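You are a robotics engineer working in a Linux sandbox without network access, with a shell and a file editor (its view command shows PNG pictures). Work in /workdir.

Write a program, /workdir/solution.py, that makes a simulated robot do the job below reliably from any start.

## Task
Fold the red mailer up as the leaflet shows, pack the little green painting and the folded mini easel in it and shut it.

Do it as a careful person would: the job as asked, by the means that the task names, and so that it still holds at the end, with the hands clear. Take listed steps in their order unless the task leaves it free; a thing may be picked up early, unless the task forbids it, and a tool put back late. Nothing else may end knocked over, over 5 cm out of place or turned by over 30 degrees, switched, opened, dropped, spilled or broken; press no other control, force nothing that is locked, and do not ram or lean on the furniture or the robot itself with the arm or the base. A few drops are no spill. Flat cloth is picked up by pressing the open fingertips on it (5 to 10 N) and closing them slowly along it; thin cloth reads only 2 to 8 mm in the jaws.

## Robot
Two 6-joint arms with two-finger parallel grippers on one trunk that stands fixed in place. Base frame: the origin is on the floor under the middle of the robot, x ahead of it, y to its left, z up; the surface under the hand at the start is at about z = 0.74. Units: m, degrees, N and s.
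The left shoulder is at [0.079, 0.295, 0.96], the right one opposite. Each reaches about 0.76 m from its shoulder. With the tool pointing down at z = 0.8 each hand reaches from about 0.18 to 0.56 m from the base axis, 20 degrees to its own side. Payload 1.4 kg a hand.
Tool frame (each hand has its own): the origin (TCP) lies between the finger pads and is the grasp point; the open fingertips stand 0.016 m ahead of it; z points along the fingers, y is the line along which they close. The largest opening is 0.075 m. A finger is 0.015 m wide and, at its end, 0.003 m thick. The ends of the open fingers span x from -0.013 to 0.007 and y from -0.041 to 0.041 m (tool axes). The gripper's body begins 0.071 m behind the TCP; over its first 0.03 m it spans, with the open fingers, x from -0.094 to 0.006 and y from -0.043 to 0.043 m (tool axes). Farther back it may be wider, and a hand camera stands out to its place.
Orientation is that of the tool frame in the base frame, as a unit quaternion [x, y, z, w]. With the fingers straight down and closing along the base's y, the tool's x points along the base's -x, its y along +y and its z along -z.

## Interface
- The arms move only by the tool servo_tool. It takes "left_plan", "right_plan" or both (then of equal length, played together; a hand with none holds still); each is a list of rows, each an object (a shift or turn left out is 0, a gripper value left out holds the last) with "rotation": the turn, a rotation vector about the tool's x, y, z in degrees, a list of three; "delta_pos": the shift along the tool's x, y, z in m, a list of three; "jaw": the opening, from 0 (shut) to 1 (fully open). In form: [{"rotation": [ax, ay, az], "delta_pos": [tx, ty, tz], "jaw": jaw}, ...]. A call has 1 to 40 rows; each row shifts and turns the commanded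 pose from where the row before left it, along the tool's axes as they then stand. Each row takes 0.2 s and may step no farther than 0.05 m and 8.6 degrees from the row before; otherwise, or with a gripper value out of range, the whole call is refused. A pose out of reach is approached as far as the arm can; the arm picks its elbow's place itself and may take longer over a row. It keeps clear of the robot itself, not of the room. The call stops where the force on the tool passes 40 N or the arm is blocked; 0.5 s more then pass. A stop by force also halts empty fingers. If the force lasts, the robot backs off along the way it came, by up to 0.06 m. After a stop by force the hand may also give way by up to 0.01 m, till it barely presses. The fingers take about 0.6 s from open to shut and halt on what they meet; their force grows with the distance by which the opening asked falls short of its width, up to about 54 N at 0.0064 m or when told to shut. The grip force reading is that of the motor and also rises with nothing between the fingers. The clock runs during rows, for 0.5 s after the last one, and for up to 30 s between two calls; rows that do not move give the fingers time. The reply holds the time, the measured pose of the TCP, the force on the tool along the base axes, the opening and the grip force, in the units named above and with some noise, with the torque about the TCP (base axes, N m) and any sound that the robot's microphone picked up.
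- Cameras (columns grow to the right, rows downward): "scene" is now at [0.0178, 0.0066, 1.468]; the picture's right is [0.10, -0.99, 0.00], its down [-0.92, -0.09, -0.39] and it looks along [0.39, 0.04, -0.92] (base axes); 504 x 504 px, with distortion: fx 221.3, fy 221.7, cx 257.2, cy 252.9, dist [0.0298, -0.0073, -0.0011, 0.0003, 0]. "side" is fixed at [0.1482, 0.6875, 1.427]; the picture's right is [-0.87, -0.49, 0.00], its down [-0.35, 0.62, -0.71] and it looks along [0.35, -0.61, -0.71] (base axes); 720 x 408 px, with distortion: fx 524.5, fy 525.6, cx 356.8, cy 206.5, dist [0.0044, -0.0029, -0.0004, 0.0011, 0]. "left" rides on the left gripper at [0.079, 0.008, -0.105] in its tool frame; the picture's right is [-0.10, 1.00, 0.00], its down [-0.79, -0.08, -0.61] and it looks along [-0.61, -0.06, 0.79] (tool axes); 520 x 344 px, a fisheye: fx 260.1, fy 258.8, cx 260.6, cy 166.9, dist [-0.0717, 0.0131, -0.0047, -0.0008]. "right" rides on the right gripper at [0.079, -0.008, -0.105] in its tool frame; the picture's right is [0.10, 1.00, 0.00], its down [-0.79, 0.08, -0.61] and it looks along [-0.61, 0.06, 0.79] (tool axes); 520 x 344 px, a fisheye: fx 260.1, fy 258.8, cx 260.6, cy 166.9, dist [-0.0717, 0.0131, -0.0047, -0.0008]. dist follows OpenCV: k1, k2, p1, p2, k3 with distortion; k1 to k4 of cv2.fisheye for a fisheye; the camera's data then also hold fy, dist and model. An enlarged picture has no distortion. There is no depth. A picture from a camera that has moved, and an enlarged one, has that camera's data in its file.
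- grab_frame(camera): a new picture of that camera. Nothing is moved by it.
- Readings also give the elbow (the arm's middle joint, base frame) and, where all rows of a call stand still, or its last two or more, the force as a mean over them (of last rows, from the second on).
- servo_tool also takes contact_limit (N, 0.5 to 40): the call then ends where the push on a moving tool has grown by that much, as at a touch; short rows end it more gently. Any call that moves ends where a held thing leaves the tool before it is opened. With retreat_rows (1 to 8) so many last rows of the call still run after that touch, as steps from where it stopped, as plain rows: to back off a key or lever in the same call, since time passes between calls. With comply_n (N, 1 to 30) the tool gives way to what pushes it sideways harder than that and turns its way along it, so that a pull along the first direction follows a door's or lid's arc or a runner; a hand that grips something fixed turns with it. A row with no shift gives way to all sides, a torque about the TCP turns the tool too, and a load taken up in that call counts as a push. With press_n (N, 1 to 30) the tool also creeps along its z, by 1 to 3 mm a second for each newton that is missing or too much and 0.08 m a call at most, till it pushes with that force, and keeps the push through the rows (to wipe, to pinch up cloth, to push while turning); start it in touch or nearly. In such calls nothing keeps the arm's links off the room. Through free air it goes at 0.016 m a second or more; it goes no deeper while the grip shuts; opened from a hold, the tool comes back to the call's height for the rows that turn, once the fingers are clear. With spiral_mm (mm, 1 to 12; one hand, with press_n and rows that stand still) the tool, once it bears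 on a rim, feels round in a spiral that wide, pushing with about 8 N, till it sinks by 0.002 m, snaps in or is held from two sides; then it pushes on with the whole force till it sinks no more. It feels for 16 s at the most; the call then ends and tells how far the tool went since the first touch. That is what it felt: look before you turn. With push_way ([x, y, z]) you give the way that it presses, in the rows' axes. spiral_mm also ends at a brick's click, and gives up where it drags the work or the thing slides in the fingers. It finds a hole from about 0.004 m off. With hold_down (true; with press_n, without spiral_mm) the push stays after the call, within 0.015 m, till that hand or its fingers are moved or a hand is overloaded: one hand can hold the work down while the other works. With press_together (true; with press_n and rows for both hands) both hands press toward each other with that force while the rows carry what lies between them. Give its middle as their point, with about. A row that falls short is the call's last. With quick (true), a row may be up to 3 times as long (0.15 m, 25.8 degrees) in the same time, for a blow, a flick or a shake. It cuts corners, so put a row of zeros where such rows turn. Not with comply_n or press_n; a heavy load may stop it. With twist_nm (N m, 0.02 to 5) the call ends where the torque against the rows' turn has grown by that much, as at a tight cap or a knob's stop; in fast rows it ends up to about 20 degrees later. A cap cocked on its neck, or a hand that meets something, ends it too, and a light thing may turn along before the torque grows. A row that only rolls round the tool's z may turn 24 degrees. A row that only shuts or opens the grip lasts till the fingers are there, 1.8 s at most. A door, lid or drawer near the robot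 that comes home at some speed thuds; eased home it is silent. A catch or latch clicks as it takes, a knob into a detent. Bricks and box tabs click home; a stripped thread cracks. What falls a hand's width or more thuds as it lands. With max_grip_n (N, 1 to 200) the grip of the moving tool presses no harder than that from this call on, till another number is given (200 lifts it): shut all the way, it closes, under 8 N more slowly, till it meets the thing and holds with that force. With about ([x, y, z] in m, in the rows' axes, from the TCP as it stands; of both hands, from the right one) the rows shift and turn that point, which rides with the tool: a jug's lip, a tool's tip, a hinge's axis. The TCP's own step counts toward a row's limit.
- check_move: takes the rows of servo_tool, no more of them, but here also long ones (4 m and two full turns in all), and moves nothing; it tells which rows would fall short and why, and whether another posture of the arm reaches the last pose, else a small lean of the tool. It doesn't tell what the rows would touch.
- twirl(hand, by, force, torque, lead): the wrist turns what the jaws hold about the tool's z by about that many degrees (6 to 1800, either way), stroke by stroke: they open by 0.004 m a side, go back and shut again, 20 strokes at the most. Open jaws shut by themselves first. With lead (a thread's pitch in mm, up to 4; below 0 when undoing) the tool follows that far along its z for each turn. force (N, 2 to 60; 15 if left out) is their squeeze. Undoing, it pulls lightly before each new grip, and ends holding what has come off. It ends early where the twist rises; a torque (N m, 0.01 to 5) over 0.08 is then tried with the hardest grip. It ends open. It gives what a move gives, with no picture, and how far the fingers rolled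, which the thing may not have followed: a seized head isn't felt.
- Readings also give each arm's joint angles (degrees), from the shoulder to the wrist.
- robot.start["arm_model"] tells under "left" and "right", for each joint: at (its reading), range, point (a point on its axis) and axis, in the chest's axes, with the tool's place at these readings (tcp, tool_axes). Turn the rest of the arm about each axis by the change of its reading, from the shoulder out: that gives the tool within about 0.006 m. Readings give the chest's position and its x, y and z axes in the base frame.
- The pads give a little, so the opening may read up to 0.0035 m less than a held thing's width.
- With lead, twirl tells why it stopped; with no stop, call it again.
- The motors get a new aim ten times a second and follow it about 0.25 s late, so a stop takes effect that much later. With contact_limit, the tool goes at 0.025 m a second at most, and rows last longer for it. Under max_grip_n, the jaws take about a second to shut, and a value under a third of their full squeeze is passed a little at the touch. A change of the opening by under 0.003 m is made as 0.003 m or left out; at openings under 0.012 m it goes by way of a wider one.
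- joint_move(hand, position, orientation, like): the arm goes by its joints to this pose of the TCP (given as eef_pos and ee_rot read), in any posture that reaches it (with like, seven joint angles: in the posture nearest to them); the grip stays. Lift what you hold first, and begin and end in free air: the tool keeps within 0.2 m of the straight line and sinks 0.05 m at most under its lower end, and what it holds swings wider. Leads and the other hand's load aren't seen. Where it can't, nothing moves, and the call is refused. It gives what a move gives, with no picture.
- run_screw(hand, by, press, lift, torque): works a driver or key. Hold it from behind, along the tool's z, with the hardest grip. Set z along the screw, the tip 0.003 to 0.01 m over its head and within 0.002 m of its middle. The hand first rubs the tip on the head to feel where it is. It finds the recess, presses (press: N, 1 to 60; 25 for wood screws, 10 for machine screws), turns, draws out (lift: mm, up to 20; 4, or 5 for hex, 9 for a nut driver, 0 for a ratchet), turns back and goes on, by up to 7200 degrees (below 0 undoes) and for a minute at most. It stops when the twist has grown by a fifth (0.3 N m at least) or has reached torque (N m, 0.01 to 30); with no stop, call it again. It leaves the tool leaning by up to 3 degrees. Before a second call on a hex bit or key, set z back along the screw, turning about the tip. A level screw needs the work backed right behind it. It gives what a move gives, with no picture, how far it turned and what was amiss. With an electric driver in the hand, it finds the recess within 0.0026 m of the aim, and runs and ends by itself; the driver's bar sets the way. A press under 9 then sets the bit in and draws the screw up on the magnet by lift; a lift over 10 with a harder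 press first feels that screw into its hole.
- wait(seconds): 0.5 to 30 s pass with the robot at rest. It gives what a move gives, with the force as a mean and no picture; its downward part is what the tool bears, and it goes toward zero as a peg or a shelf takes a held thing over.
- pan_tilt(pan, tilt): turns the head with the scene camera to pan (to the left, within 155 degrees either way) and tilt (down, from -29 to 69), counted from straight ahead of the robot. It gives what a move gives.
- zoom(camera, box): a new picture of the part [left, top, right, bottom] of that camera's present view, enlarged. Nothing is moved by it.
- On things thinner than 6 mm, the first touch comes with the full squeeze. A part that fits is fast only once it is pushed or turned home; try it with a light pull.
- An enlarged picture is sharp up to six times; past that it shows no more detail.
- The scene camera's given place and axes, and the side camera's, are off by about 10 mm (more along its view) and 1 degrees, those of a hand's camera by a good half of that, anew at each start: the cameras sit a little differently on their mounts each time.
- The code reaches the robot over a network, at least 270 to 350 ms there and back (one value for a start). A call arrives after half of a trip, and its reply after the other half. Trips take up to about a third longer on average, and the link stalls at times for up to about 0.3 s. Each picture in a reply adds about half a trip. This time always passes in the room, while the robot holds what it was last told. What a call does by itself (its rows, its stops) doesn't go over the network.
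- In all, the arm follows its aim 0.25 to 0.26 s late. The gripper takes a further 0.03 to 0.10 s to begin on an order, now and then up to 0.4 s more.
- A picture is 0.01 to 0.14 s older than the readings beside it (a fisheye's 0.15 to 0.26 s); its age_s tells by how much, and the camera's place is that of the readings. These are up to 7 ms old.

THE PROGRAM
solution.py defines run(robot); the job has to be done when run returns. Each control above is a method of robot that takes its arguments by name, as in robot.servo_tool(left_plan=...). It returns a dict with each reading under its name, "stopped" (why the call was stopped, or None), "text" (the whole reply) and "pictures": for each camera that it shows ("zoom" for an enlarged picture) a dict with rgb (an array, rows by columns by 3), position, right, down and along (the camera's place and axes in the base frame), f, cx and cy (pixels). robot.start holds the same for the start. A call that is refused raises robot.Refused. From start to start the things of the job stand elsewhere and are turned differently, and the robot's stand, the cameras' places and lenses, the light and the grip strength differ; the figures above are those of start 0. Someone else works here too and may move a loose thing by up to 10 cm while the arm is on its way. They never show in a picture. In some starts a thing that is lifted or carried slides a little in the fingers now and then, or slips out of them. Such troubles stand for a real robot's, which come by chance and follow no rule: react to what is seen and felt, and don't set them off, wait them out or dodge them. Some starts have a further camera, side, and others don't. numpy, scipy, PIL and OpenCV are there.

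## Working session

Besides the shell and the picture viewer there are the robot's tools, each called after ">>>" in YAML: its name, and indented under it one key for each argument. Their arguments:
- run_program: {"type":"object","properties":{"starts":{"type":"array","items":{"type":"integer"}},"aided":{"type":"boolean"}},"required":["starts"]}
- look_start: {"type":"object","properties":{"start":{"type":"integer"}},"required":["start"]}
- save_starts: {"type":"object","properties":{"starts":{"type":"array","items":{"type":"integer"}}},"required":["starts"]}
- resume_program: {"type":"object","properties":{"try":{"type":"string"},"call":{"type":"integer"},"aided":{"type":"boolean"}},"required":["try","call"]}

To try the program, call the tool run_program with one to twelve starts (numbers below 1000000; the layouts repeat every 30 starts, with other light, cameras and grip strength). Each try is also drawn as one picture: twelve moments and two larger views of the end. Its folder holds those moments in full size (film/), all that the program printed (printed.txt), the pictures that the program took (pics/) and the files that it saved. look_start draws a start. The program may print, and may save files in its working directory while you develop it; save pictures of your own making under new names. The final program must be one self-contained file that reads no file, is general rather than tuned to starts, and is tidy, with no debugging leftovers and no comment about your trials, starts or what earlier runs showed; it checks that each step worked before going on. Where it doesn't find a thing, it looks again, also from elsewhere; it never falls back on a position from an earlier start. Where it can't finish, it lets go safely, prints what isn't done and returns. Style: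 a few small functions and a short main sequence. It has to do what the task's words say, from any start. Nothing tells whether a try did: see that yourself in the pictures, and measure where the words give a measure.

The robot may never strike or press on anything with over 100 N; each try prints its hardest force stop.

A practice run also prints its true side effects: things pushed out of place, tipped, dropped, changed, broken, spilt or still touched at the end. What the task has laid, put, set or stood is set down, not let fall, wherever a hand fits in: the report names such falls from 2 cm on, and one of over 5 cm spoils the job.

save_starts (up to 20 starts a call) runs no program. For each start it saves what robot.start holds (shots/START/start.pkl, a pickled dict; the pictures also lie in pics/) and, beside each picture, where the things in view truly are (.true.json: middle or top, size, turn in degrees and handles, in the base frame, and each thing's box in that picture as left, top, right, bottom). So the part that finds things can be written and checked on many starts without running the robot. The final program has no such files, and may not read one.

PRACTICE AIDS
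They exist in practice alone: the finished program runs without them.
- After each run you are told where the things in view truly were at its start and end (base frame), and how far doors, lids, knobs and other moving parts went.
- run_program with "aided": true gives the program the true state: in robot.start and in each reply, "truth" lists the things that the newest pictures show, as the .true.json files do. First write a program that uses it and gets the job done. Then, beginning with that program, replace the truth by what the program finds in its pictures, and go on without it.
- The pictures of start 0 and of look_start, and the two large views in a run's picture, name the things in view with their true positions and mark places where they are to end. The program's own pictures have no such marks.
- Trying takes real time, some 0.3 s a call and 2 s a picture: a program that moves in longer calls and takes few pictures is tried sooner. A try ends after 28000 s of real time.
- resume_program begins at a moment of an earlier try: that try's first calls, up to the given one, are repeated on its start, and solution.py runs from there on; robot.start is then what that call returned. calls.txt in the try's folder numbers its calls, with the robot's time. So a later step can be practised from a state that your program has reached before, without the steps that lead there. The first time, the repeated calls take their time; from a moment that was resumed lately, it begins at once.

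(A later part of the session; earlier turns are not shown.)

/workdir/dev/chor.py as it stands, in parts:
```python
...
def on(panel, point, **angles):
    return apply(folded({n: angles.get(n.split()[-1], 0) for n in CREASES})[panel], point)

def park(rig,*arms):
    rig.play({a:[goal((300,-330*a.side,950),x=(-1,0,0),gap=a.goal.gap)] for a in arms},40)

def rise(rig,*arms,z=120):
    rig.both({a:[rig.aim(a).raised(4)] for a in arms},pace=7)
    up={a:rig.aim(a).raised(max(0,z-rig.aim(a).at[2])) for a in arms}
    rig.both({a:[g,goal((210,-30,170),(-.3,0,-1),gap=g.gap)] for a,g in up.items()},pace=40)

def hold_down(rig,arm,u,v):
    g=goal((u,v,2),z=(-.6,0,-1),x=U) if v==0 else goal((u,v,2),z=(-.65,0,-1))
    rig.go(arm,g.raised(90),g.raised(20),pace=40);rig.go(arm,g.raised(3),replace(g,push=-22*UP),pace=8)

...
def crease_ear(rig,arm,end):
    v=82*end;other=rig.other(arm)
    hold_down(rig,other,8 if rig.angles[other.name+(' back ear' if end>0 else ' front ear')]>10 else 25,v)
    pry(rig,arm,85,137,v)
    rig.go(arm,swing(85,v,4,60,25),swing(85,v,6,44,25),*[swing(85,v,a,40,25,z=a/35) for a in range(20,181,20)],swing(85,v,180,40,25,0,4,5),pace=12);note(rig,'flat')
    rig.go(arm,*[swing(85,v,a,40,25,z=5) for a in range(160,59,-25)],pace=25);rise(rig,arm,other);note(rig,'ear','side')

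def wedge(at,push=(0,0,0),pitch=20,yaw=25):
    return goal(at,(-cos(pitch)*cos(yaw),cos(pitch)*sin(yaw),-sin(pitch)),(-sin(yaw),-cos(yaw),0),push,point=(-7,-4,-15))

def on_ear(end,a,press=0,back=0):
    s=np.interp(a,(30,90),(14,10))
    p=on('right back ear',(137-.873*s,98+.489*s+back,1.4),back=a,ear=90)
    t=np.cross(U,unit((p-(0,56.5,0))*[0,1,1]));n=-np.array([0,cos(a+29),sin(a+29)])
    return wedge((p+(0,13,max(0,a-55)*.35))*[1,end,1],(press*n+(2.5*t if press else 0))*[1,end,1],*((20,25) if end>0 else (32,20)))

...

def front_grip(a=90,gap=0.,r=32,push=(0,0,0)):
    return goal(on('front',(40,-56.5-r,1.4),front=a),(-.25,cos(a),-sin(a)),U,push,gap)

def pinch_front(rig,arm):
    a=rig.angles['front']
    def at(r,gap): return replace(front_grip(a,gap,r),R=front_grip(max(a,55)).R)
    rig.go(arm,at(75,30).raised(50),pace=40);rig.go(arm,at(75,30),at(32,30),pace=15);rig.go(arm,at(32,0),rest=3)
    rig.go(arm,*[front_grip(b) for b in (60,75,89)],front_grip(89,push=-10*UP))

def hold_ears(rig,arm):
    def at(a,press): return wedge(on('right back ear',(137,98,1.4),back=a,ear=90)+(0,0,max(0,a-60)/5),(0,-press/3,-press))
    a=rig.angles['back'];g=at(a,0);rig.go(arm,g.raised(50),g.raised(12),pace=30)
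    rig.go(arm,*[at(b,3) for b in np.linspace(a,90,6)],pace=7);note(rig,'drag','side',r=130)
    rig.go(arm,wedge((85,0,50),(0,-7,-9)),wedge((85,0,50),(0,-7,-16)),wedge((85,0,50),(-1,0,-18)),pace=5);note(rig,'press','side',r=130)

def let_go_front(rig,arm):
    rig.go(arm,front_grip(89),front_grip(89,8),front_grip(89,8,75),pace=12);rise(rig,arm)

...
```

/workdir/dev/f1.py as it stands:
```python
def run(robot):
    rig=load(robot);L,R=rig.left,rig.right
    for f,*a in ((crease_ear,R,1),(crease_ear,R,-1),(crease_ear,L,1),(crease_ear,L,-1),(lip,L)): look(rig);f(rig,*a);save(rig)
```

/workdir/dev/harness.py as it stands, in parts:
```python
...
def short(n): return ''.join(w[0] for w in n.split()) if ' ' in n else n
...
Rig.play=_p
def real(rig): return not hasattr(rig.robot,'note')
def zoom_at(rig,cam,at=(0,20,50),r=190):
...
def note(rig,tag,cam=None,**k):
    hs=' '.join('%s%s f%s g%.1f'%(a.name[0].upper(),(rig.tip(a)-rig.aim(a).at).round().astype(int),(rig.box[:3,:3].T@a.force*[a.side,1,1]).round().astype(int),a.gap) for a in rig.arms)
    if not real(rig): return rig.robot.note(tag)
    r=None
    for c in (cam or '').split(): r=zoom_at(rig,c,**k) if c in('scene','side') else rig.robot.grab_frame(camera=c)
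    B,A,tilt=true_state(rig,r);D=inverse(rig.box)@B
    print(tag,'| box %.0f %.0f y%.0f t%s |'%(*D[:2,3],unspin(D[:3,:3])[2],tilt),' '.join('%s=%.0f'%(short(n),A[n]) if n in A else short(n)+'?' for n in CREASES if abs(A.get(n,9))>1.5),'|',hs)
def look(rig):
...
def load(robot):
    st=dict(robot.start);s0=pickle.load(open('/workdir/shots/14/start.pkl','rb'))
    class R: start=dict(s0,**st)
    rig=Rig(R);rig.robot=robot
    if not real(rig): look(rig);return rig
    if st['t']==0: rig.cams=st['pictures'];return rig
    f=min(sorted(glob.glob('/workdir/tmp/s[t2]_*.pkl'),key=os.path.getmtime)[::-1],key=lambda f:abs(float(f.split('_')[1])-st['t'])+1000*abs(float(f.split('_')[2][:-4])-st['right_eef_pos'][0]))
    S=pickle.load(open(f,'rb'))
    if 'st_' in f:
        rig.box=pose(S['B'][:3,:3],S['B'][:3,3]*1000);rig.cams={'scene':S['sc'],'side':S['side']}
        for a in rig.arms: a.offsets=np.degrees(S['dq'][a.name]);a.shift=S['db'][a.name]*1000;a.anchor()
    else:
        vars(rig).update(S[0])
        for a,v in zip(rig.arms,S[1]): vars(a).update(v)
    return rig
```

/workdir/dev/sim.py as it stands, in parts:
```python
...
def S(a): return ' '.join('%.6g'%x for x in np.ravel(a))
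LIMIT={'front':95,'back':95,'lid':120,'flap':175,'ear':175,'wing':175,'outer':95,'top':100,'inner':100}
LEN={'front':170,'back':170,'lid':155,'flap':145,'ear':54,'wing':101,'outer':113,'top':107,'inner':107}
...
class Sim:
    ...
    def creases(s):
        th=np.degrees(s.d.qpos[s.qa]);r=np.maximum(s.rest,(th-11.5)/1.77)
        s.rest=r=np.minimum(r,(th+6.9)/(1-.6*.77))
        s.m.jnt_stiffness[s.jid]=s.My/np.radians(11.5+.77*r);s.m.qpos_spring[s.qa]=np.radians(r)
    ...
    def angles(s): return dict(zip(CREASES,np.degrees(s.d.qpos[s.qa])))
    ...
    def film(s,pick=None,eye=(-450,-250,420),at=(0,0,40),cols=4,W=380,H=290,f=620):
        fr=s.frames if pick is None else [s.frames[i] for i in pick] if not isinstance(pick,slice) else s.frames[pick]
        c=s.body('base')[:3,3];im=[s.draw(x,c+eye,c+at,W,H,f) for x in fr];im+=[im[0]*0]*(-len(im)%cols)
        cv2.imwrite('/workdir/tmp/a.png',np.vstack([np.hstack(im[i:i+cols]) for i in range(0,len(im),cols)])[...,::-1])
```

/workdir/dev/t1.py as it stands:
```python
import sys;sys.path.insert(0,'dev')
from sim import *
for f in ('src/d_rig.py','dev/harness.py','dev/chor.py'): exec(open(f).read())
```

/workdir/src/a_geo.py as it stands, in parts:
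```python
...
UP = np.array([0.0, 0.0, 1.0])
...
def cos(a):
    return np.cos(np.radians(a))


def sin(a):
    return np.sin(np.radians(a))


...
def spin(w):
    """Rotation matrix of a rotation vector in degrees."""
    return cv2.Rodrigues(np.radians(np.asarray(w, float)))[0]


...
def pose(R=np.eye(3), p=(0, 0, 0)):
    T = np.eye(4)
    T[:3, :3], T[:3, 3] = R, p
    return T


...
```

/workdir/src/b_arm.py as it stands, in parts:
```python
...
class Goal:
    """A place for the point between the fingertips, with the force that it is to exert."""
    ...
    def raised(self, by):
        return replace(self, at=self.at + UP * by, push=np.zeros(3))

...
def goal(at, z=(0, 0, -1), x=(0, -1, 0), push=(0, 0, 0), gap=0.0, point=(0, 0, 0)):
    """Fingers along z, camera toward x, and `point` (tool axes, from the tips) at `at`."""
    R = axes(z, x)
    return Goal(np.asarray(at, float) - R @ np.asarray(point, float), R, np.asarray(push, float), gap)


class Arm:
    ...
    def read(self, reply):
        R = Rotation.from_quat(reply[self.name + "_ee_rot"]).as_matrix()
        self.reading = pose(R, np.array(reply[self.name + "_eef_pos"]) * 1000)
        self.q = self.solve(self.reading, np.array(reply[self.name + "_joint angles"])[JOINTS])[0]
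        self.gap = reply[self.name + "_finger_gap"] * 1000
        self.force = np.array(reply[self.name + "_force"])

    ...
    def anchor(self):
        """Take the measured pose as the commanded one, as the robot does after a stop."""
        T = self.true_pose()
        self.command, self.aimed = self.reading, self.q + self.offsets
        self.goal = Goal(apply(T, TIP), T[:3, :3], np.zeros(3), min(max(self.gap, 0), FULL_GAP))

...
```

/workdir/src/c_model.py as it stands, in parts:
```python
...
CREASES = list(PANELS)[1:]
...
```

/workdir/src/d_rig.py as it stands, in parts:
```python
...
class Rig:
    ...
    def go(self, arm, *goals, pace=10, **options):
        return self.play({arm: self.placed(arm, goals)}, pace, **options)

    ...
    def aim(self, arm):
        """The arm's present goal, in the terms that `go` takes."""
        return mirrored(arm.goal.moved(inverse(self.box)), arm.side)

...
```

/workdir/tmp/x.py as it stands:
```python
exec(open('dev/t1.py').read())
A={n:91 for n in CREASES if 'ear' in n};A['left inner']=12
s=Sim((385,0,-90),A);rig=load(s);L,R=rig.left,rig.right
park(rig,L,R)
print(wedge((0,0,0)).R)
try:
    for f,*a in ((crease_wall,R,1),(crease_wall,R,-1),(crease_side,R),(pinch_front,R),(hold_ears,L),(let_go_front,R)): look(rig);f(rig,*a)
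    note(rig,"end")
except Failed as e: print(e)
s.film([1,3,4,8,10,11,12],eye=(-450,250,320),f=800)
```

```bash
cd /workdir && sed -i "s/def real(rig): return not hasattr(rig.robot,'note')/def real(rig): return type(rig.robot).__name__!='Sim'/" dev/harness.py && python3 - <<'E'
s=open('dev/chor.py').read()
s=s.replace("point=(-7,-4,-15))","point=(-12,-5.7,-25))").replace("(p+(0,13,max(0,a-55)*.35))","(p+(0,17,max(0,a-55)*.45))")
open('dev/chor.py','w').write(s)
E
./px | cut -c1-200; ./mk2 dev/f1.py
```

```text
[[-0.4 -0.3 -0.9]
 [-0.9  0.1  0.4]
 [ 0.   0.9 -0.3]]
w40: box 385 -0 -0 y-90 t0 back=32 rfe=91 rbe=95 lfe=91 lbe=91 li=12 :: R.b1|right_back_ear=16
w95: box 385 -0 -0 y-90 t0 back=62 rfe=91 rbe=91 lfe=91 lbe=91 li=12 :: R.b0|right_back_ear=6 R.b1|right_back_ear=5
wall: box 385 -0 -0 y-90 t0 back=25 rfe=91 rbe=91 lfe=91 lbe=91 li=12 :: R.b0|right_back_ear=6 R.b1|right_back_ear=3
w40: box 385 -0 -0 y-90 t0 front=28 back=25 rfe=94 rbe=91 lfe=91 lbe=91 li=12 :: R.b0|right_front_ear=10
w95: box 385 0 -0 y-90 t0 front=22 back=25 rfe=91 rbe=91 lfe=91 lbe=91 li=12 :: R.b0|right_front_ear=9
wall: box 385 0 -0 y-90 t0 front=22 back=25 rfe=91 rbe=91 lfe=91 lbe=91 li=12 :: R.b0|right_front_ear=8
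arc: box 385 0 -0 y-90 t0 front=22 back=25 rfe=91 rbe=91 rt=8 ri=40 lfe=91 lbe=91 li=12 :: R.a0|right_inner=17 
lip: box 385 0 -0 y-90 t0 front=22 back=25 rfe=91 rbe=91 ri=16 lfe=91 lbe=91 li=12 :: R.a0|right_inner=8
side up: box 385 -0 -0 y-90 t0 front=22 back=25 rfe=91 rbe=91 ro=76 rt=18 ri=38 lfe=91 lbe=91 li=12 :: R.a0|right_inner=11
side: box 385 -0 -0 y-90 t0 front=22 back=25 rfe=91 rbe=91 ro=36 rt=6 ri=16 lfe=91 lbe=91 li=12 :: R.a0|right_inner=5
drag: box 388 3 -0 y-89 t0 front=88 back=84 rfe=91 rbe=91 ro=36 rt=6 ri=16 lfe=91 lbe=94 li=12 :: L.a0|left_back_ear=7 
press: box 388 3 -0 y-89 t0 front=88 back=81 rfe=91 rbe=91 ro=36 rt=6 ri=16 lfe=94 lbe=94 li=12 :: L.a0|left_back_ear=16 L.a1|left_front_ear=18 
end: box 378 4 -0 y-86 t0 front=92 back=37 rfe=91 rbe=91 ro=36 rt=6 ri=16 lfe=91 lbe=93 li=12 :: L.a0|left_back_ear=21 L.a0|left_front_ear=1 L.a1|left_front_ear=23 L.b0|left_back_ear=16 
```

>>> resume_program:
  try: "009_start14"
  call: 28
  aided: true

```text
start 14: the program crashed; ended at 93 s after 15 calls; force stops 0; side effects: none; picture: runs/034_start14/film.png
truly, at the start (base frame, m): red mailer middle [0.397, 0.016, 0.741], turned -98.0 degrees; little green painting middle [0.405, -0.271, 0.748], turned 179.0 degrees; red mailer inside top [0.401, 0.016, 0.743], turned -98.0 degrees; folded mini easel middle [0.51, -0.235, 0.749], turned -61.0 degrees; drain hopper middle [0.335, 0.54, 0.765], turned -90.0 degrees; red mailer right inner wall middle [0.37, -0.165, 0.741], turned to 0.0 degrees (shut 90.0, open 0.0); catch beaker middle [0.335, 0.315, 0.775], turned -90.0 degrees; red mailer right wall top middle [0.375, -0.133, 0.741], turned to 0.0 degrees (shut 90.0, open 0.0); thumb nut middle [0.431, 0.315, 0.757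], turned -90.0 degrees; red mailer right outer wall middle [0.38, -0.1, 0.741], turned to -0.0 degrees (shut 90.0, open 0.0); thumb nut middle [0.483, 0.315, 0.757], turned -90.0 degrees; spacer tube middle [0.529, 0.315, 0.787], turned -90.0 degrees; red mailer right back ear middle [0.465, -0.104, 0.741], turned to 0.0 degrees (shut 90.0, open 0.0); red mailer right front ear middle [0.297, -0.08, 0.741], turned to -0.0 degrees (shut 90.0, open 0.0); peg board middle [0.505, 0.315, 0.753], turned -90.0 degrees; spacer tube middle [0.579, 0.315, 0.787], turned -90.0 degrees
truly, at the end (base frame, m): red mailer middle [0.397, 0.016, 0.742], turned -98.0 degrees; little green painting middle [0.405, -0.271, 0.748], turned 179.0 degrees; red mailer inside top [0.401, 0.016, 0.743], turned -98.0 degrees; folded mini easel middle [0.51, -0.235, 0.749], turned -61.0 degrees; catch beaker middle [0.335, 0.315, 0.775], turned -90.0 degrees; red mailer left inner wall middle [0.423, 0.198, 0.742], turned to -0.0 degrees (shut 90.0, open 0.0); thumb nut middle [0.431, 0.315, 0.757], turned -90.0 degrees; red mailer right inner wall middle [0.37, -0.165, 0.742], turned to -0.0 degrees (shut 90.0, open 0.0); red mailer left wall top middle [0.419, 0.166, 0.742], turned to -0.0 degrees (shut 90.0, open 0.0); red mailer right wall top middle [0.375, -0.133, 0.742], turned to -0.0 degrees (shut 90.0, open 0.0); thumb nut middle [0.483, 0.315, 0.757], turned -90.0 degrees; spacer tube middle [0.529, 0.315, 0.787], turned -90.0 degrees; red mailer left outer wall middle [0.414, 0.133, 0.742], turned to 0.0 degrees (shut 90.0, open 0.0); red mailer right outer wall middle [0.38, -0.1, 0.742], turned to 0.0 degrees (shut 90.0, open 0.0); red mailer left front ear middle [0.329,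 0.137, 0.742], turned to -0.0 degrees (shut 90.0, open 0.0); red mailer right front ear middle [0.297, -0.08, 0.742], turned to -0.0 degrees (shut 90.0, open 0.0)
truly, parts that move: red mailer right inner wall turns from 90 (shut) to 0 (open) degrees: 0 at the start, 0 to 0 on the way, -0 at the end; red mailer right wall top turns from 90 (shut) to 0 (open) degrees: 0 at the start, 0 to 0 on the way, -0 at the end; red mailer right outer wall turns from 90 (shut) to 0 (open) degrees: -0 at the start, -0 to -0 on the way, 0 at the end; red mailer right back ear turns from 90 (shut) to 0 (open) degrees: 0 at the start, 0 to 172 on the way, 95 at the end; red mailer right front ear turns from 90 (shut) to 0 (open) degrees: -0 at the start, -0 to -0 on the way, -0 at the end; red mailer left inner wall turns from 90 (shut) to 0 (open) degrees: 0 at the start, 0 to 0 on the way, -0 at the end; red mailer left front ear turns from 90 (shut) to 0 (open) degrees: -0 at the start, -0 to -0 on the way, -0 at the end; red mailer left wall top turns from 90 (shut) to 0 (open) degrees: 0 at the start, 0 to 0 on the way, -0 at the end
arc | box 0 0 y0 t0 | front? flap? rbe=53 lfe? li? | R[-5 -7  2] f[ 6 -3  4] g0.0 L[-2 -7 -5] f[ 3  0 21] g0.0
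flat | box 0 0 y0 t0 | flap? rfe? rbe=172 lfe? li? | R[-4 -3  4] f[2 0 6] g0.0 L[-2 -7 -4] f[ 4  2 23] g0.0
ear | box 0 0 y0 t0 | front? back? lid? flap? rbe? rw? lbe? lw? | R[-2 -3  3] f[-1  2  0] g0.0 L[-3 -2  0] f[0 3 1] g0.0
Traceback (most recent call last):
  File "solution.py", line 448, in run
    for f,*a in ((crease_ear,R,1),(crease_ear,R,-1),(crease_ear,L,1),(crease_ear,L,-1),(lip,L)): look(rig);f(rig,*a);save(rig)
                                                                                                                     ~~~~^^^^^
  File "solution.py", line 355, in save
    pickle.dump(({k:v for k,v in vars(rig).items() if k not in('robot','left','right','arms')},[vars(a) for a in rig.arms]),open('/workdir/tmp/s2_%s_%s.pkl'%(r['t'],r['right_eef_pos'][0]),'wb'));print('SAVED',tag,r['t'])
    ~~~~~~~~~~~^^^^^^^^^^^^^^^^^^^^^^^^^^^^^^^^^^^^^^^^^^^^^^^^^^^^^^^^^^^^^^^^^^^^^^^^^^^^^^^^^^^^^^^^^^^^^^^^^^^^^^^^^^^^^^^^^^^^^^^^^^^^^^^^^^^^^^^^^^^^^^^^^^^^^^^^^^^^^^^^^^^^^^^^^^^^^^^^^^^
_pickle.PicklingError: Can't pickle <class '<run_path>.Goal'>: import of module '<run_path>' failed
```

```bash
cd /workdir && python3 - <<'E'
s=open('dev/harness.py').read()
s=s.replace("[vars(a) for a in rig.arms])","[dict(vars(a),goal=vars(a.goal)) for a in rig.arms])").replace("vars(a).update(v)","vars(a).update(v);a.goal=Goal(**a.goal)")
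s=s.replace("*1000;a.anchor()","*1000;a.anchor();T=S['cmd'][a.name];a.command=pose(T[:3,:3],T[:3,3]*1000)")
s=s.replace("' '.join('%s=%.0f'%(short(n),A[n]) if n in A else short(n)+'?' for n in CREASES if abs(A.get(n,9))>1.5)","' '.join('%s=%.0f'%(short(n),A[n]) for n in CREASES if abs(A.get(n,0))>1.5)")
open('dev/harness.py','w').write(s)
s=open('dev/chor.py').read()
a=s.index('def on_ear');b=s.index('def front_grip')
s=s[:a]+'''def on_ear(end,a,spot,off,push):
    flip=np.array([1,end,1])
    return wedge((on('right back ear',(*spot,1.4),back=a,ear=90)+off)*flip,push*flip,*((20,25) if end>0 else (32,20)))

def drag_ear(rig,arm,end,a):
    def at(a,press): return on_ear(end,a,(137,98),(0,0,max(0,a-60)/5),(0,-press/3,-press))
    g=at(a,0);rig.go(arm,g.raised(30),g.raised(12),pace=30)
    rig.go(arm,*[at(b,4) for b in np.linspace(a,92,8)],pace=7);note(rig,'drag','side',r=130)
    return [at(b,1) for b in (80,65,50,40)]

def crease_wall(rig,arm,end):
    def at(a,back=0): return on_ear(end,a,(124,105),(8,13+back,0),(0,0 if back else -3,0))
    other=rig.other(arm);hold_down(rig,other,35,0)
    rig.go(arm,at(0,15).raised(70),at(0,15),pace=30)
    rig.go(arm,*[at(a) for a in range(0,61,10)]);note(rig,'w60','side')
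    rig.go(arm,at(40),at(20,1),at(20,12),at(20,12).raised(25),pace=15)
    rig.go(arm,*drag_ear(rig,arm,end,22))
    rise(rig,arm,other);note(rig,'wall')

'''+s[b:]
a=s.index('def hold_ears');b=s.index("    rig.go(arm,wedge((85,0,50)")
s=s[:a]+'''def hold_ears(rig,arm):
    drag_ear(rig,arm,1,rig.angles['back'])
'''+s[b:]
open('dev/chor.py','w').write(s)
E
rm -f tmp/s2_*; sed -i '/^print(wedge/d' tmp/x.py; ./px | cut -c1-200; ./mk2 dev/f1.py
```

```text
w60: box 384 -0 -0 y-90 t0 back=50 rfe=91 rbe=95 lfe=91 lbe=91 li=12 :: R.b0|right_back_ear=5
drag: box 384 -0 -0 y-90 t0 back=86 rfe=91 rbe=94 lfe=91 lbe=91 li=12 :: R.b0|right_back_ear=8
wall: box 384 -0 -0 y-90 t0 back=38 rfe=91 rbe=91 lfe=91 lbe=91 li=12 :: R.b0|right_back_ear=8
w60: box 385 -0 -0 y-90 t0 front=50 back=38 rfe=97 rbe=91 lfe=91 lbe=91 li=12 :: R.b0|right_front_ear=10
drag: box 385 -0 -0 y-90 t0 front=87 back=38 rfe=92 rbe=91 lfe=91 lbe=91 li=12 :: R.b0|right_front_ear=9
wall: box 385 -0 -0 y-90 t0 front=42 back=38 rfe=91 rbe=91 lfe=91 lbe=91 li=12 :: R.b0|right_front_ear=8 R.b1|right_front_ear=7
arc: box 385 -0 -0 y-90 t0 front=42 back=38 rfe=91 rbe=91 rt=8 ri=40 lfe=91 lbe=91 li=12 :: R.a0|right_inner=17 
lip: box 385 -0 -0 y-90 t0 front=42 back=38 rfe=91 rbe=91 ri=16 lfe=91 lbe=91 li=12 :: R.a0|right_inner=8
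side up: box 385 -0 -0 y-90 t0 front=42 back=38 rfe=91 rbe=91 ro=75 rt=19 ri=39 lfe=91 lbe=91 li=12 :: R.a0|right_inner=12
side: box 385 -0 -0 y-90 t0 front=42 back=38 rfe=91 rbe=91 ro=36 rt=7 ri=16 lfe=91 lbe=91 li=12 :: R.a0|right_inner=3
drag: box 386 1 -0 y-89 t0 front=89 back=88 rfe=91 rbe=91 ro=36 rt=7 ri=16 lfe=92 lbe=93 li=12 :: L.a0|left_back_ear=9 L.a1|left_front_ear=7 
press: box 385 1 -0 y-89 t0 front=89 back=81 rfe=91 rbe=91 ro=36 rt=7 ri=16 lfe=93 lbe=93 li=12 :: L.a0|left_back_ear=13 L.a1|left_front_ear=14 
end: box 377 2 -0 y-87 t0 front=92 back=39 rfe=91 rbe=91 ro=36 rt=7 ri=16 lfe=90 lbe=91 li=12 :: L.a0|left_back_ear=21 L.a1|left_front_ear=24 
```

>>> resume_program:
  try: "009_start14"
  call: 28
  aided: true

```text
start 14: the program ran to its end; ended at 222 s after 72 calls; force stops 0; side effects: none; picture: runs/035_start14/film.png
truly, at the start (base frame, m): red mailer middle [0.397, 0.016, 0.741], turned -98.0 degrees; little green painting middle [0.405, -0.271, 0.748], turned 179.0 degrees; red mailer inside top [0.401, 0.016, 0.743], turned -98.0 degrees; folded mini easel middle [0.51, -0.235, 0.749], turned -61.0 degrees; drain hopper middle [0.335, 0.54, 0.765], turned -90.0 degrees; red mailer right inner wall middle [0.37, -0.165, 0.741], turned to 0.0 degrees (shut 90.0, open 0.0); catch beaker middle [0.335, 0.315, 0.775], turned -90.0 degrees; red mailer right wall top middle [0.375, -0.133, 0.741], turned to 0.0 degrees (shut 90.0, open 0.0); thumb nut middle [0.431, 0.315, 0.757], turned -90.0 degrees; red mailer right outer wall middle [0.38, -0.1, 0.741], turned to -0.0 degrees (shut 90.0, open 0.0); thumb nut middle [0.483, 0.315, 0.757], turned -90.0 degrees; spacer tube middle [0.529, 0.315, 0.787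], turned -90.0 degrees; red mailer right back ear middle [0.465, -0.104, 0.741], turned to 0.0 degrees (shut 90.0, open 0.0); red mailer right front ear middle [0.297, -0.08, 0.741], turned to -0.0 degrees (shut 90.0, open 0.0); peg board middle [0.505, 0.315, 0.753], turned -90.0 degrees; spacer tube middle [0.579, 0.315, 0.787], turned -90.0 degrees
truly, at the end (base frame, m): red mailer middle [0.393, -0.003, 0.741], turned -100.0 degrees; little green painting middle [0.405, -0.271, 0.748], turned 179.0 degrees; red mailer inside top [0.397, -0.004, 0.743], turned -100.0 degrees; folded mini easel middle [0.51, -0.235, 0.749], turned -61.0 degrees; red mailer left inner wall middle [0.424, 0.177, 0.748], turned to 9.7 degrees (shut 90.0, open 0.0); red mailer right inner wall middle [0.363, -0.184, 0.742], turned to -0.0 degrees (shut 90.0, open 0.0); red mailer right wall top middle [0.368, -0.152, 0.742], turned to -0.0 degrees (shut 90.0, open 0.0); red mailer left wall top middle [0.419, 0.146, 0.742], turned to 2.1 degrees (shut 90.0, open 0.0); catch beaker middle [0.335, 0.315, 0.775], turned -90.0 degrees; thumb nut middle [0.431, 0.315, 0.757], turned -90.0 degrees; red mailer right outer wall middle [0.374, -0.119, 0.742], turned to 0.1 degrees (shut 90.0, open 0.0); red mailer left outer wall middle [0.413, 0.113, 0.742], turned to 0.0 degrees (shut 90.0, open 0.0); red mailer right front ear middle [0.296, -0.07, 0.766], turned to 95.0 degrees (shut 90.0, open 0.0); thumb nut middle [0.483, 0.315, 0.757], turned -90.0 degrees; red mailer left front ear middle [0.324, 0.092, 0.766], turned to 95.4 degrees (shut 90.0, open 0.0); spacer tube middle [0.529, 0.315, 0.787], turned -90.0 degrees
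truly, parts that move: red mailer right inner wall turns from 90 (shut) to 0 (open) degrees: 0 at the start, 0 to 0 on the way, -0 at the end; red mailer right wall top turns from 90 (shut) to 0 (open) degrees: 0 at the start, 0 to 0 on the way, -0 at the end; red mailer right outer wall turns from 90 (shut) to 0 (open) degrees: -0 at the start, -0 to 0.4 on the way, 0.1 at the end; red mailer right back ear turns from 90 (shut) to 0 (open) degrees: 0 at the start, 0 to 172 on the way, 95.4 at the end; red mailer right front ear turns from 90 (shut) to 0 (open) degrees: -0 at the start, -0 to 172 on the way, 95 at the end; red mailer left inner wall turns from 90 (shut) to 0 (open) degrees: 0 at the start, 0 to 28.6 on the way, 9.7 at the end; red mailer left front ear turns from 90 (shut) to 0 (open) degrees: -0 at the start, -0 to 172 on the way, 95.4 at the end; red mailer left wall top turns from 90 (shut) to 0 (open) degrees: 0 at the start, 0 to 16.4 on the way, 2.1 at the end
arc | box 0 0 y0 t0 | rbe=48 | R[-1 -4 -2] f[ 7 -3  5] g0.0 L[ 1 -4 -4] f[ 2  1 22] g0.0
flat | box 0 0 y0 t0 | rbe=172 | R[0 1 2] f[ 4 -1 11] g0.0 L[ 1 -4 -4] f[ 3  2 21] g0.0
ear | box 0 0 y0 t0 |  | R[ 1 -2  1] f[0 2 0] g0.0 L[-1 -1  2] f[0 3 0] g0.0
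SAVED  93.1
arc | box 0 0 y0 t0 | rfe=49 rbe=95 | R[-1  2 -1] f[ 8 -2  5] g0.0 L[ 3 -6 -3] f[ 4  0 22] g0.0
flat | box 0 0 y0 t0 | rfe=172 rbe=95 | R[ 1 -1  2] f[ 7  0 15] g0.0 L[ 3 -6 -3] f[ 4  0 22] g0.0
ear | box 0 0 y0 t0 | rfe=95 | R[1 0 0] f[ 1 -2 -1] g0.0 L[-2  5 -1] f[-1 -2 -1] g0.0
SAVED  126.0
arc | box 15 0 y-1 t0 | rbe=126 lbe=34 | R[-5 -1 -5] f[-5  0 18] g0.0 L[-11  -3  -9] f[ 5 -3  1] g0.0
flat | box 15 0 y-1 t0 | rbe=126 lbe=13 | R[-5 -1 -5] f[-6  1 17] g0.0 L[ 3 -2 -1] f[1 0 6] g0.0
ear | box 19 -1 y-2 t0 | rfe=95 rbe=96 | R[-2  1 -1] f[0 1 0] g0.0 L[ 0 -2  0] f[ 0 -1 -1] g0.0
SAVED  159.9
arc | box 0 0 y0 t0 | rfe=95 rbe=95 lfe=47 lbe=13 | R[ 4 -6 -3] f[ 6  0 24] g0.0 L[-2  0 -2] f[ 6 -2  4] g0.0
flat | box 0 0 y0 t0 | rfe=95 rbe=95 lfe=172 lbe=13 | R[ 4 -6 -3] f[ 7  1 25] g0.0 L[ 2 -1  1] f[ 6  1 14] g0.0
ear | box 0 0 y0 t0 | rfe=95 lfe=95 | R[-2  4  0] f[ 0  0 -2] g0.0 L[2 1 0] f[-2 -3 -1] g0.0
SAVED  193.2
arc | box 0 0 y0 t0 | rfe=95 rbe=95 lfe=95 lbe=13 lt=16 li=29 | R[ 6 -7 -4] f[ 5 -2 27] g0.0 L[ 0 -1 -2] f[ 7 -2  4] g0.0
lip | box 0 0 y0 t0 | rfe=95 lfe=95 lt=2 li=10 | R[-2  1  0] f[-1  1  0] g0.0 L[-1 -1  1] f[0 3 0] g0.0
SAVED  221.8
```

```bash
cd /workdir && python3 - <<'E'
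s=open('dev/chor.py').read()
s=s.replace(" if v==0 else goal((u,v,2),z=(-.65,0,-1))","").replace("8 if rig.angles[other.name+(' back ear' if end>0 else ' front ear')]>10 else 25","25")
open('dev/chor.py','w').write(s)
s=open('dev/sim.py').read()
s=s.replace("(th-11.5)/1.77","(th-11.5)/1.72").replace("'ear':175","'ear':172")
open('dev/sim.py','w').write(s)
s=open('dev/harness.py').read()
s=s.replace("return rig.robot.note(tag)","return rig.robot.note(tag+(' '+hs if tag[-1]=='*' else ''))")
open('dev/harness.py','w').write(s)
E
cat > tmp/y.py <<'E'
exec(open('dev/t1.py').read())
A={n:95 for n in CREASES if 'ear' in n};A.update({'left inner':12,'front':44,'back':42,'right outer':40,'right inner':12})
s=Sim((385,0,-90),A);rig=load(s);L,R=rig.left,rig.right
park(rig,L,R);pinch_front(rig,R);hold_ears(rig,L);note(rig,'a*')
for g in (front_grip(89),front_grip(89,8),front_grip(89,8,50),front_grip(89,8,75)): rig.go(R,g);note(rig,'b*')
s.film(eye=(-20,400,120),at=(0,85,45),f=1200)
E
python3 tmp/y.py | cut -c1-330
```

```text
drag: box 386 2 -0 y-89 t0 front=89 back=84 rfe=95 rbe=95 ro=39 ri=12 lfe=96 lbe=97 li=12 :: L.a0|left_back_ear=7 L.a1|left_front_ear=3 R.a0|front=77 R.b0|front=74
press: box 383 1 -0 y-90 t0 front=90 back=39 rfe=95 rbe=95 ro=39 ri=12 lfe=95 lbe=95 li=12 :: L.a0|left_back_ear=7 L.a1|left_front_ear=24 R.a0|front=74 R.b0|front=72
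a* R[ 0 -1 -1] f[ 0  2 10] g2.6 L[ 0 -2 -1] f[-2  3 13] g-0.8: box 383 1 -0 y-90 t0 front=90 back=39 rfe=95 rbe=95 ro=39 ri=12 lfe=95 lbe=95 li=12 :: 
b* R[ 0 -3 -1] f[0 2 0] g2.6 L[ 0  0 -2] f[-2  3 14] g-0.8: box 382 -0 -0 y-91 t0 front=90 back=38 rfe=95 rbe=95 ro=39 ri=12 lfe=94 lbe=95 li=12 :: L.a1|left_front_ear=25 R.a0|front=68 R.b0|front=71
b* R[-1 -2 -1] f[-1  2  0] g8.0 L[ 3  3 -6] f[-1  4 14] g-0.8: box 380 -0 -0 y-90 t0 front=92 back=39 rfe=95 rbe=95 ro=39 ri=12 lfe=92 lbe=95 li=12 :: L.a1|left_front_ear=17 R.a0|front=48 R.b0|front=50
b* R[-1 -1  0] f[ 3 -2 -6] g8.0 L[ 3  3 -7] f[-1  4 13] g-0.8: box 379 0 -0 y-90 t0 front=92 back=38 rfe=95 rbe=95 ro=39 ri=12 lfe=92 lbe=95 li=12 :: L.a1|left_front_ear=25
b* R[-1 -1  0] f[ 3 -2 -7] g8.0 L[ 4  3 -8] f[ 0  4 13] g-0.8: box 378 0 -0 y-90 t0 front=92 back=38 rfe=95 rbe=95 ro=39 ri=12 lfe=92 lbe=95 li=12 :: L.a0|left_front_ear=1 L.a1|left_front_ear=23
```

```bash
cd /workdir && python3 - <<'E'
s=open('dev/chor.py').read()
a=s.index('def wedge');b=s.index('def front_grip')
s=s[:a]+'''def sideways(at,push=(0,0,0),pitch=25,yaw=28,point=(-22,-13,-48)):
    return goal(at,(-cos(pitch)*cos(yaw),cos(pitch)*sin(yaw),-sin(pitch)),(-sin(yaw),-cos(yaw),0),push,point=point)

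def ear_spot(end,a,spot): return on('right back ear',(*spot,1.4),back=a,ear=94)*[1,end,1]

def drag_ear(rig,arm,end,a):
    def at(a,press):
        tip,top=ear_spot(end,a,(137,98)),ear_spot(end,a,(112,112))
        p=tip if a<61 else top-(1.7,28.6*end,0)
        return sideways(p,(0,-end*press/3,-press),*((25,28) if end>0 else (28,18)))
    g=at(a,0);rig.go(arm,g.raised(30),g.raised(10),pace=30)
    rig.go(arm,*[at(b,5) for b in np.linspace(a,92,9)],pace=7);note(rig,'drag','side',r=130)
    return [at(b,1) for b in (80,65,50,40)]

def crease_wall(rig,arm,end):
    def at(a,back=0): return sideways(ear_spot(end,a,(124,105))+(0,(15+back)*end,0),(0,0 if back else -3*end,0),*((25,25) if end>0 else (32,18)),(-8,-4,-18))
    other=rig.other(arm);hold_down(rig,other,35,0)
    rig.go(arm,at(0,15).raised(70),at(0,15),pace=30)
    rig.go(arm,*[at(a) for a in range(0,61,10)]);note(rig,'w60','side')
    rig.go(arm,at(40),at(20,1),at(20,12),at(20,12).raised(25),pace=15)
    rig.go(arm,*drag_ear(rig,arm,end,22))
    rise(rig,arm,other);note(rig,'wall')

'''+s[b:]
a=s.index("    rig.go(arm,wedge((85,0,50)");b=s.index('def let_go_front')
s=s[:a]+'''    rig.go(arm,sideways((82,0,56),(0,0,-18)),pace=5);note(rig,'press','side',r=130)

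'''+s[b:]
s+='''
def straddle(at,gap,push=(0,0,0),pitch=25,lean=0):
    """inner fingertip at (u, z)"""
    return goal((at[0],-8,at[1]),(-sin(lean),sin(pitch),-cos(pitch)),push=push,gap=gap,point=(0,gap/2+1,0))

def roll_side(rig,arm):
    a=rig.angles[arm.name+' outer']
    def up(a,r=108): return straddle((88.2+r*cos(a)+3,r*sin(a)),50,lean=np.interp(a,(50,90),(25,0)))
    def over(f,r=44): return straddle((88.2-6.8*min(f,90)/90-r*sin(f)+3*cos(f),60.4+r*cos(f)+3*sin(f)),50)
    rig.go(arm,up(a-8,150).raised(40),up(a-8,150),pace=40)
    rig.go(arm,*[up(b) for b in np.linspace(a-8,90,7)]);note(rig,'up','side',r=130)
    rig.go(arm,*[over(f) for f in (15,30,45,60)]);note(rig,'o60','side',r=130)
    rig.go(arm,*[over(f) for f in (75,90,105,120)]);note(rig,'o120','side',r=130)
    rig.go(arm,straddle((42,25),48));note(rig,'deep','side',r=130)
    rig.go(arm,straddle((70,22),20),pace=4);note(rig,'g20','side',r=130)
    rig.go(arm,straddle((79,22),10),straddle((84,22),0),pace=3,rest=2);note(rig,'g0','side',r=130)
'''
open('dev/chor.py','w').write(s)
E
cat > tmp/y.py <<'E'
exec(open('dev/t1.py').read())
A={n:95 for n in CREASES if 'ear' in n};A.update({'left inner':12,'front':44,'back':42,'right outer':40,'right inner':12})
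s=Sim((385,0,-90),A);rig=load(s);L,R=rig.left,rig.right
try: park(rig,L,R);pinch_front(rig,R);hold_ears(rig,L);let_go_front(rig,R);note(rig,'a');roll_side(rig,R)
except Failed as e: print(e)
s.film(eye=(-450,-120,330),f=750,cols=3,W=460,H=320)
E
./px tmp/y.py | cut -c1-330
```

```text
drag: box 386 2 -0 y-89 t0 front=89 back=72 rfe=95 rbe=95 ro=39 ri=12 lfe=97 lbe=95 li=12 :: L.a1|left_back_ear=9 L.a2|left_front_ear=2 L.a3|left_front_ear=5 
press: box 386 2 -0 y-89 t0 front=89 back=72 rfe=95 rbe=95 ro=39 ri=12 lfe=97 lbe=95 li=12 :: L.a1|left_back_ear=16 L.a2|left_front_ear=2 L.a3|left_front_ear=11 
a: box 386 2 -0 y-89 t0 front=87 back=71 rfe=95 rbe=95 ro=39 ri=12 lfe=98 lbe=97 li=12 :: L.a1|left_back_ear=22 L.a2|left_front_ear=7 L.a3|left_front_ear=13 
up: box 386 2 -0 y-89 t0 front=86 back=70 rfe=95 rbe=95 ro=76 rt=6 ri=23 lfe=99 lbe=97 li=12 :: L.a1|left_back_ear=22 L.a2|left_front_ear=8 L.a3|left_front_ear=13 R.a0|right_inner=3
o60: box 386 2 -0 y-89 t0 front=86 back=70 rfe=95 rbe=95 ro=90 rt=34 ri=30 lfe=99 lbe=97 li=12 :: L.a1|left_back_ear=22 L.a2|left_front_ear=7 L.a3|left_front_ear=13 R.a0|right_inner=3
o120: box 386 2 -0 y-89 t0 front=86 back=70 rfe=96 rbe=96 ro=91 rt=43 ri=79 lfe=99 lbe=97 li=12 :: L.a1|left_back_ear=20 L.a2|left_front_ear=7 L.a3|left_front_ear=12 R.a0|right_inner=6
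deep: box 386 2 -0 y-89 t0 front=86 back=71 rfe=95 rbe=89 ro=88 rt=34 ri=98 lfe=99 lbe=97 li=12 :: L.a1|left_back_ear=21 L.a2|left_front_ear=8 L.a3|left_front_ear=12 R.a0|right_inner=11 R.b1|right_outer=15
g20: box 387 -2 -0 y-89 t0 front=83 back=71 rfe=93 rbe=88 ro=88 rt=35 ri=101 lfe=91 lbe=93 li=12 :: L.a1|left_back_ear=18 L.a2|left_front_ear=12 L.a3|left_front_ear=12 R.a0|right_inner=88 R.b0|right_outer=62 R.b1|right_outer=52
g0: box 387 -6 -0 y-89 t0 front=81 back=71 rfe=91 rbe=88 ro=88 rt=37 ri=101 lfe=84 lbe=88 li=12 :: L.a1|left_back_ear=19 L.a2|left_front_ear=10 L.a3|left_front_ear=10 R.a0|right_inner=82 R.b0|right_outer=64 R.b1|right_outer=28
```

View /workdir/tmp/a.png

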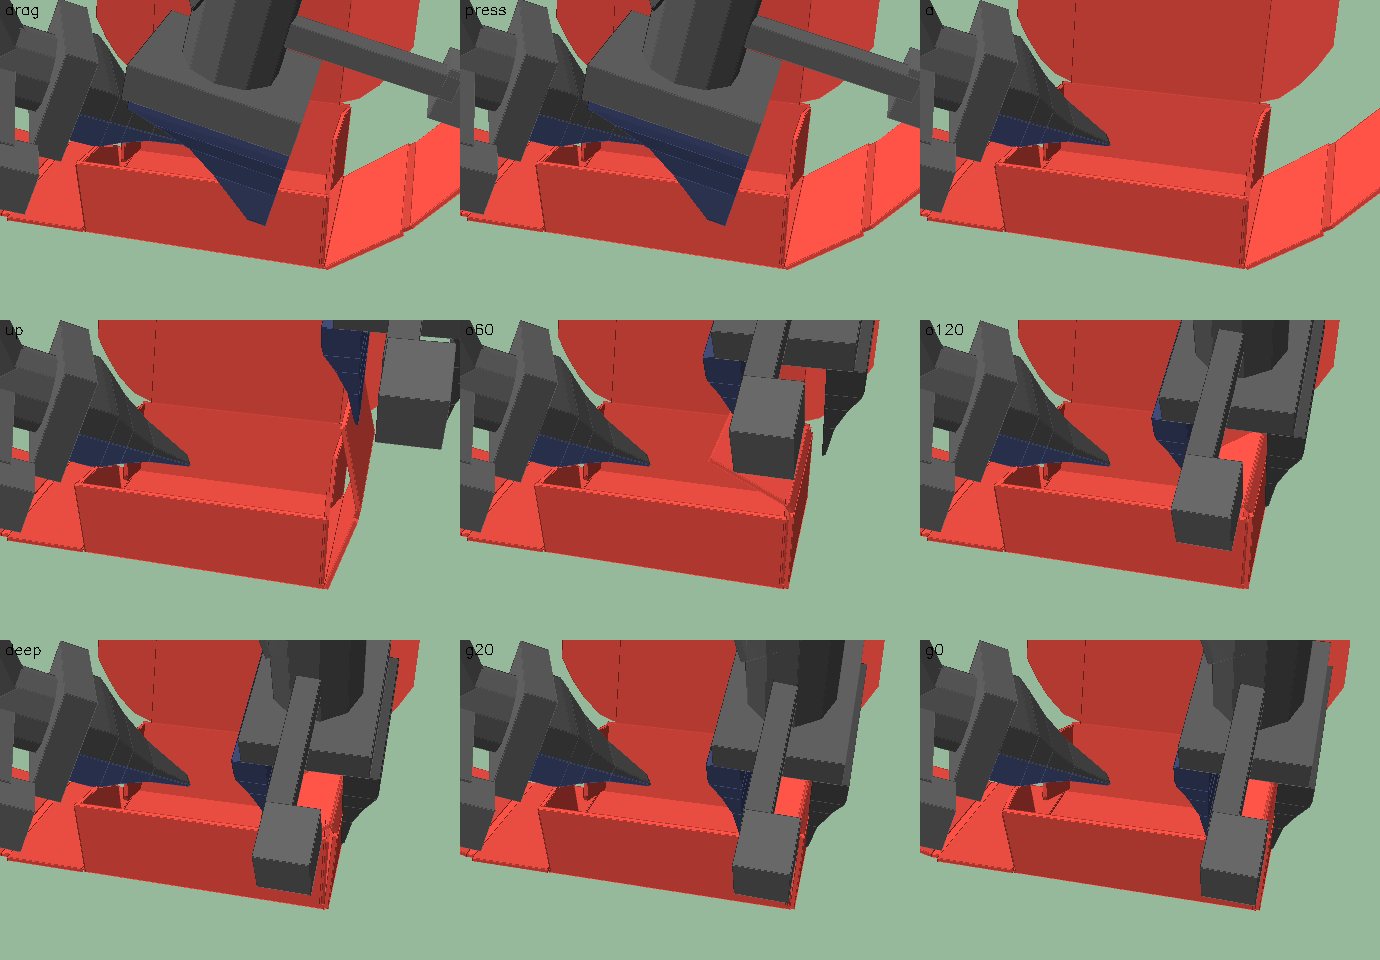

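```bash
cd /workdir && python3 - <<'E'
s=open('dev/chor.py').read()
a=s.index("def hold_ears");b=s.index('def let_go_front')
s=s[:a]+'''def fork(at,end,push=(0,0,0),roll=0,gap=56):
    g=goal((0,0,0),(-cos(32),0,-sin(32)),U)
    R=g.R@spin((0,0,-roll*end))
    return goal(at,R[:,2],R[:,0],push,gap,point=(6,-end*(gap/2+2.5),-22))

def pull_ear(rig,arm,end,a):
    def at(a,press,off=0):
        out=np.array([0,end*cos(a+15),sin(a+15)])
        return fork(ear_spot(end,a,(112,112))+off*out,end,press*(np.cross(U,out)*end/3-out))
    rig.go(arm,at(a,0,15).raised(50),at(a,0,15),pace=30)
    rig.go(arm,*[at(b,5) for b in np.linspace(a,92,9)],pace=7);note(rig,'drag','side',r=130)
    return [at(b,1) for b in (80,65,50,40)]

def hold_ears(rig,arm):
    pull_ear(rig,arm,1,rig.angles['back'])
    rig.go(arm,replace(rig.aim(arm),push=-20*UP),pace=5);note(rig,'press','side',r=130)

'''+s[b:]
open('dev/chor.py','w').write(s)
E
./px tmp/y.py | cut -c1-330
```

```text
drag: box 386 1 -0 y-89 t0 front=89 back=76 rfe=95 rbe=95 ro=39 ri=12 lfe=95 lbe=98 li=12 :: L.a0|left_back_ear=7 L.b0|left_front_ear=3 
press: box 386 1 -0 y-89 t0 front=89 back=77 rfe=95 rbe=95 ro=39 ri=12 lfe=95 lbe=98 li=12 :: L.a0|left_back_ear=17 L.b0|left_front_ear=7 
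a: box 386 1 -0 y-89 t0 front=88 back=77 rfe=95 rbe=95 ro=39 ri=12 lfe=95 lbe=98 li=12 :: L.a0|left_back_ear=17 L.b0|left_front_ear=10 
up: box 386 1 -0 y-89 t0 front=87 back=76 rfe=95 rbe=95 ro=76 rt=6 ri=22 lfe=95 lbe=97 li=12 :: L.a0|left_back_ear=17 L.b0|left_front_ear=10 R.a0|right_inner=2
o60: box 386 1 -0 y-89 t0 front=87 back=75 rfe=99 rbe=95 ro=91 rt=34 ri=29 lfe=95 lbe=96 li=12 :: L.a0|left_back_ear=18 L.b0|left_front_ear=11 R.a0|right_inner=5
o120: box 386 1 -0 y-89 t0 front=86 back=76 rfe=97 rbe=98 ro=91 rt=56 ri=66 lfe=95 lbe=96 li=12 :: L.a0|left_back_ear=18 L.b0|left_front_ear=13 R.a0|right_inner=5
deep: box 386 1 -0 y-89 t0 front=85 back=76 rfe=95 rbe=89 ro=87 rt=46 ri=89 lfe=95 lbe=95 li=12 :: L.a0|left_back_ear=17 L.b0|left_front_ear=18 R.a0|right_inner=9 R.b1|right_outer=13
g20: box 386 1 -0 y-89 t0 front=85 back=76 rfe=93 rbe=88 ro=87 rt=35 ri=101 lfe=94 lbe=95 li=12 :: L.a0|left_back_ear=16 L.b0|left_front_ear=14 R.a0|right_inner=72 R.b0|right_outer=36 R.b1|right_outer=49
g0: box 387 -2 -0 y-89 t0 front=84 back=76 rfe=92 rbe=88 ro=87 rt=38 ri=101 lfe=86 lbe=89 li=12 :: L.a0|left_back_ear=18 L.b0|left_front_ear=14 R.a0|right_inner=76 R.b0|right_outer=64 R.b1|right_outer=37
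```

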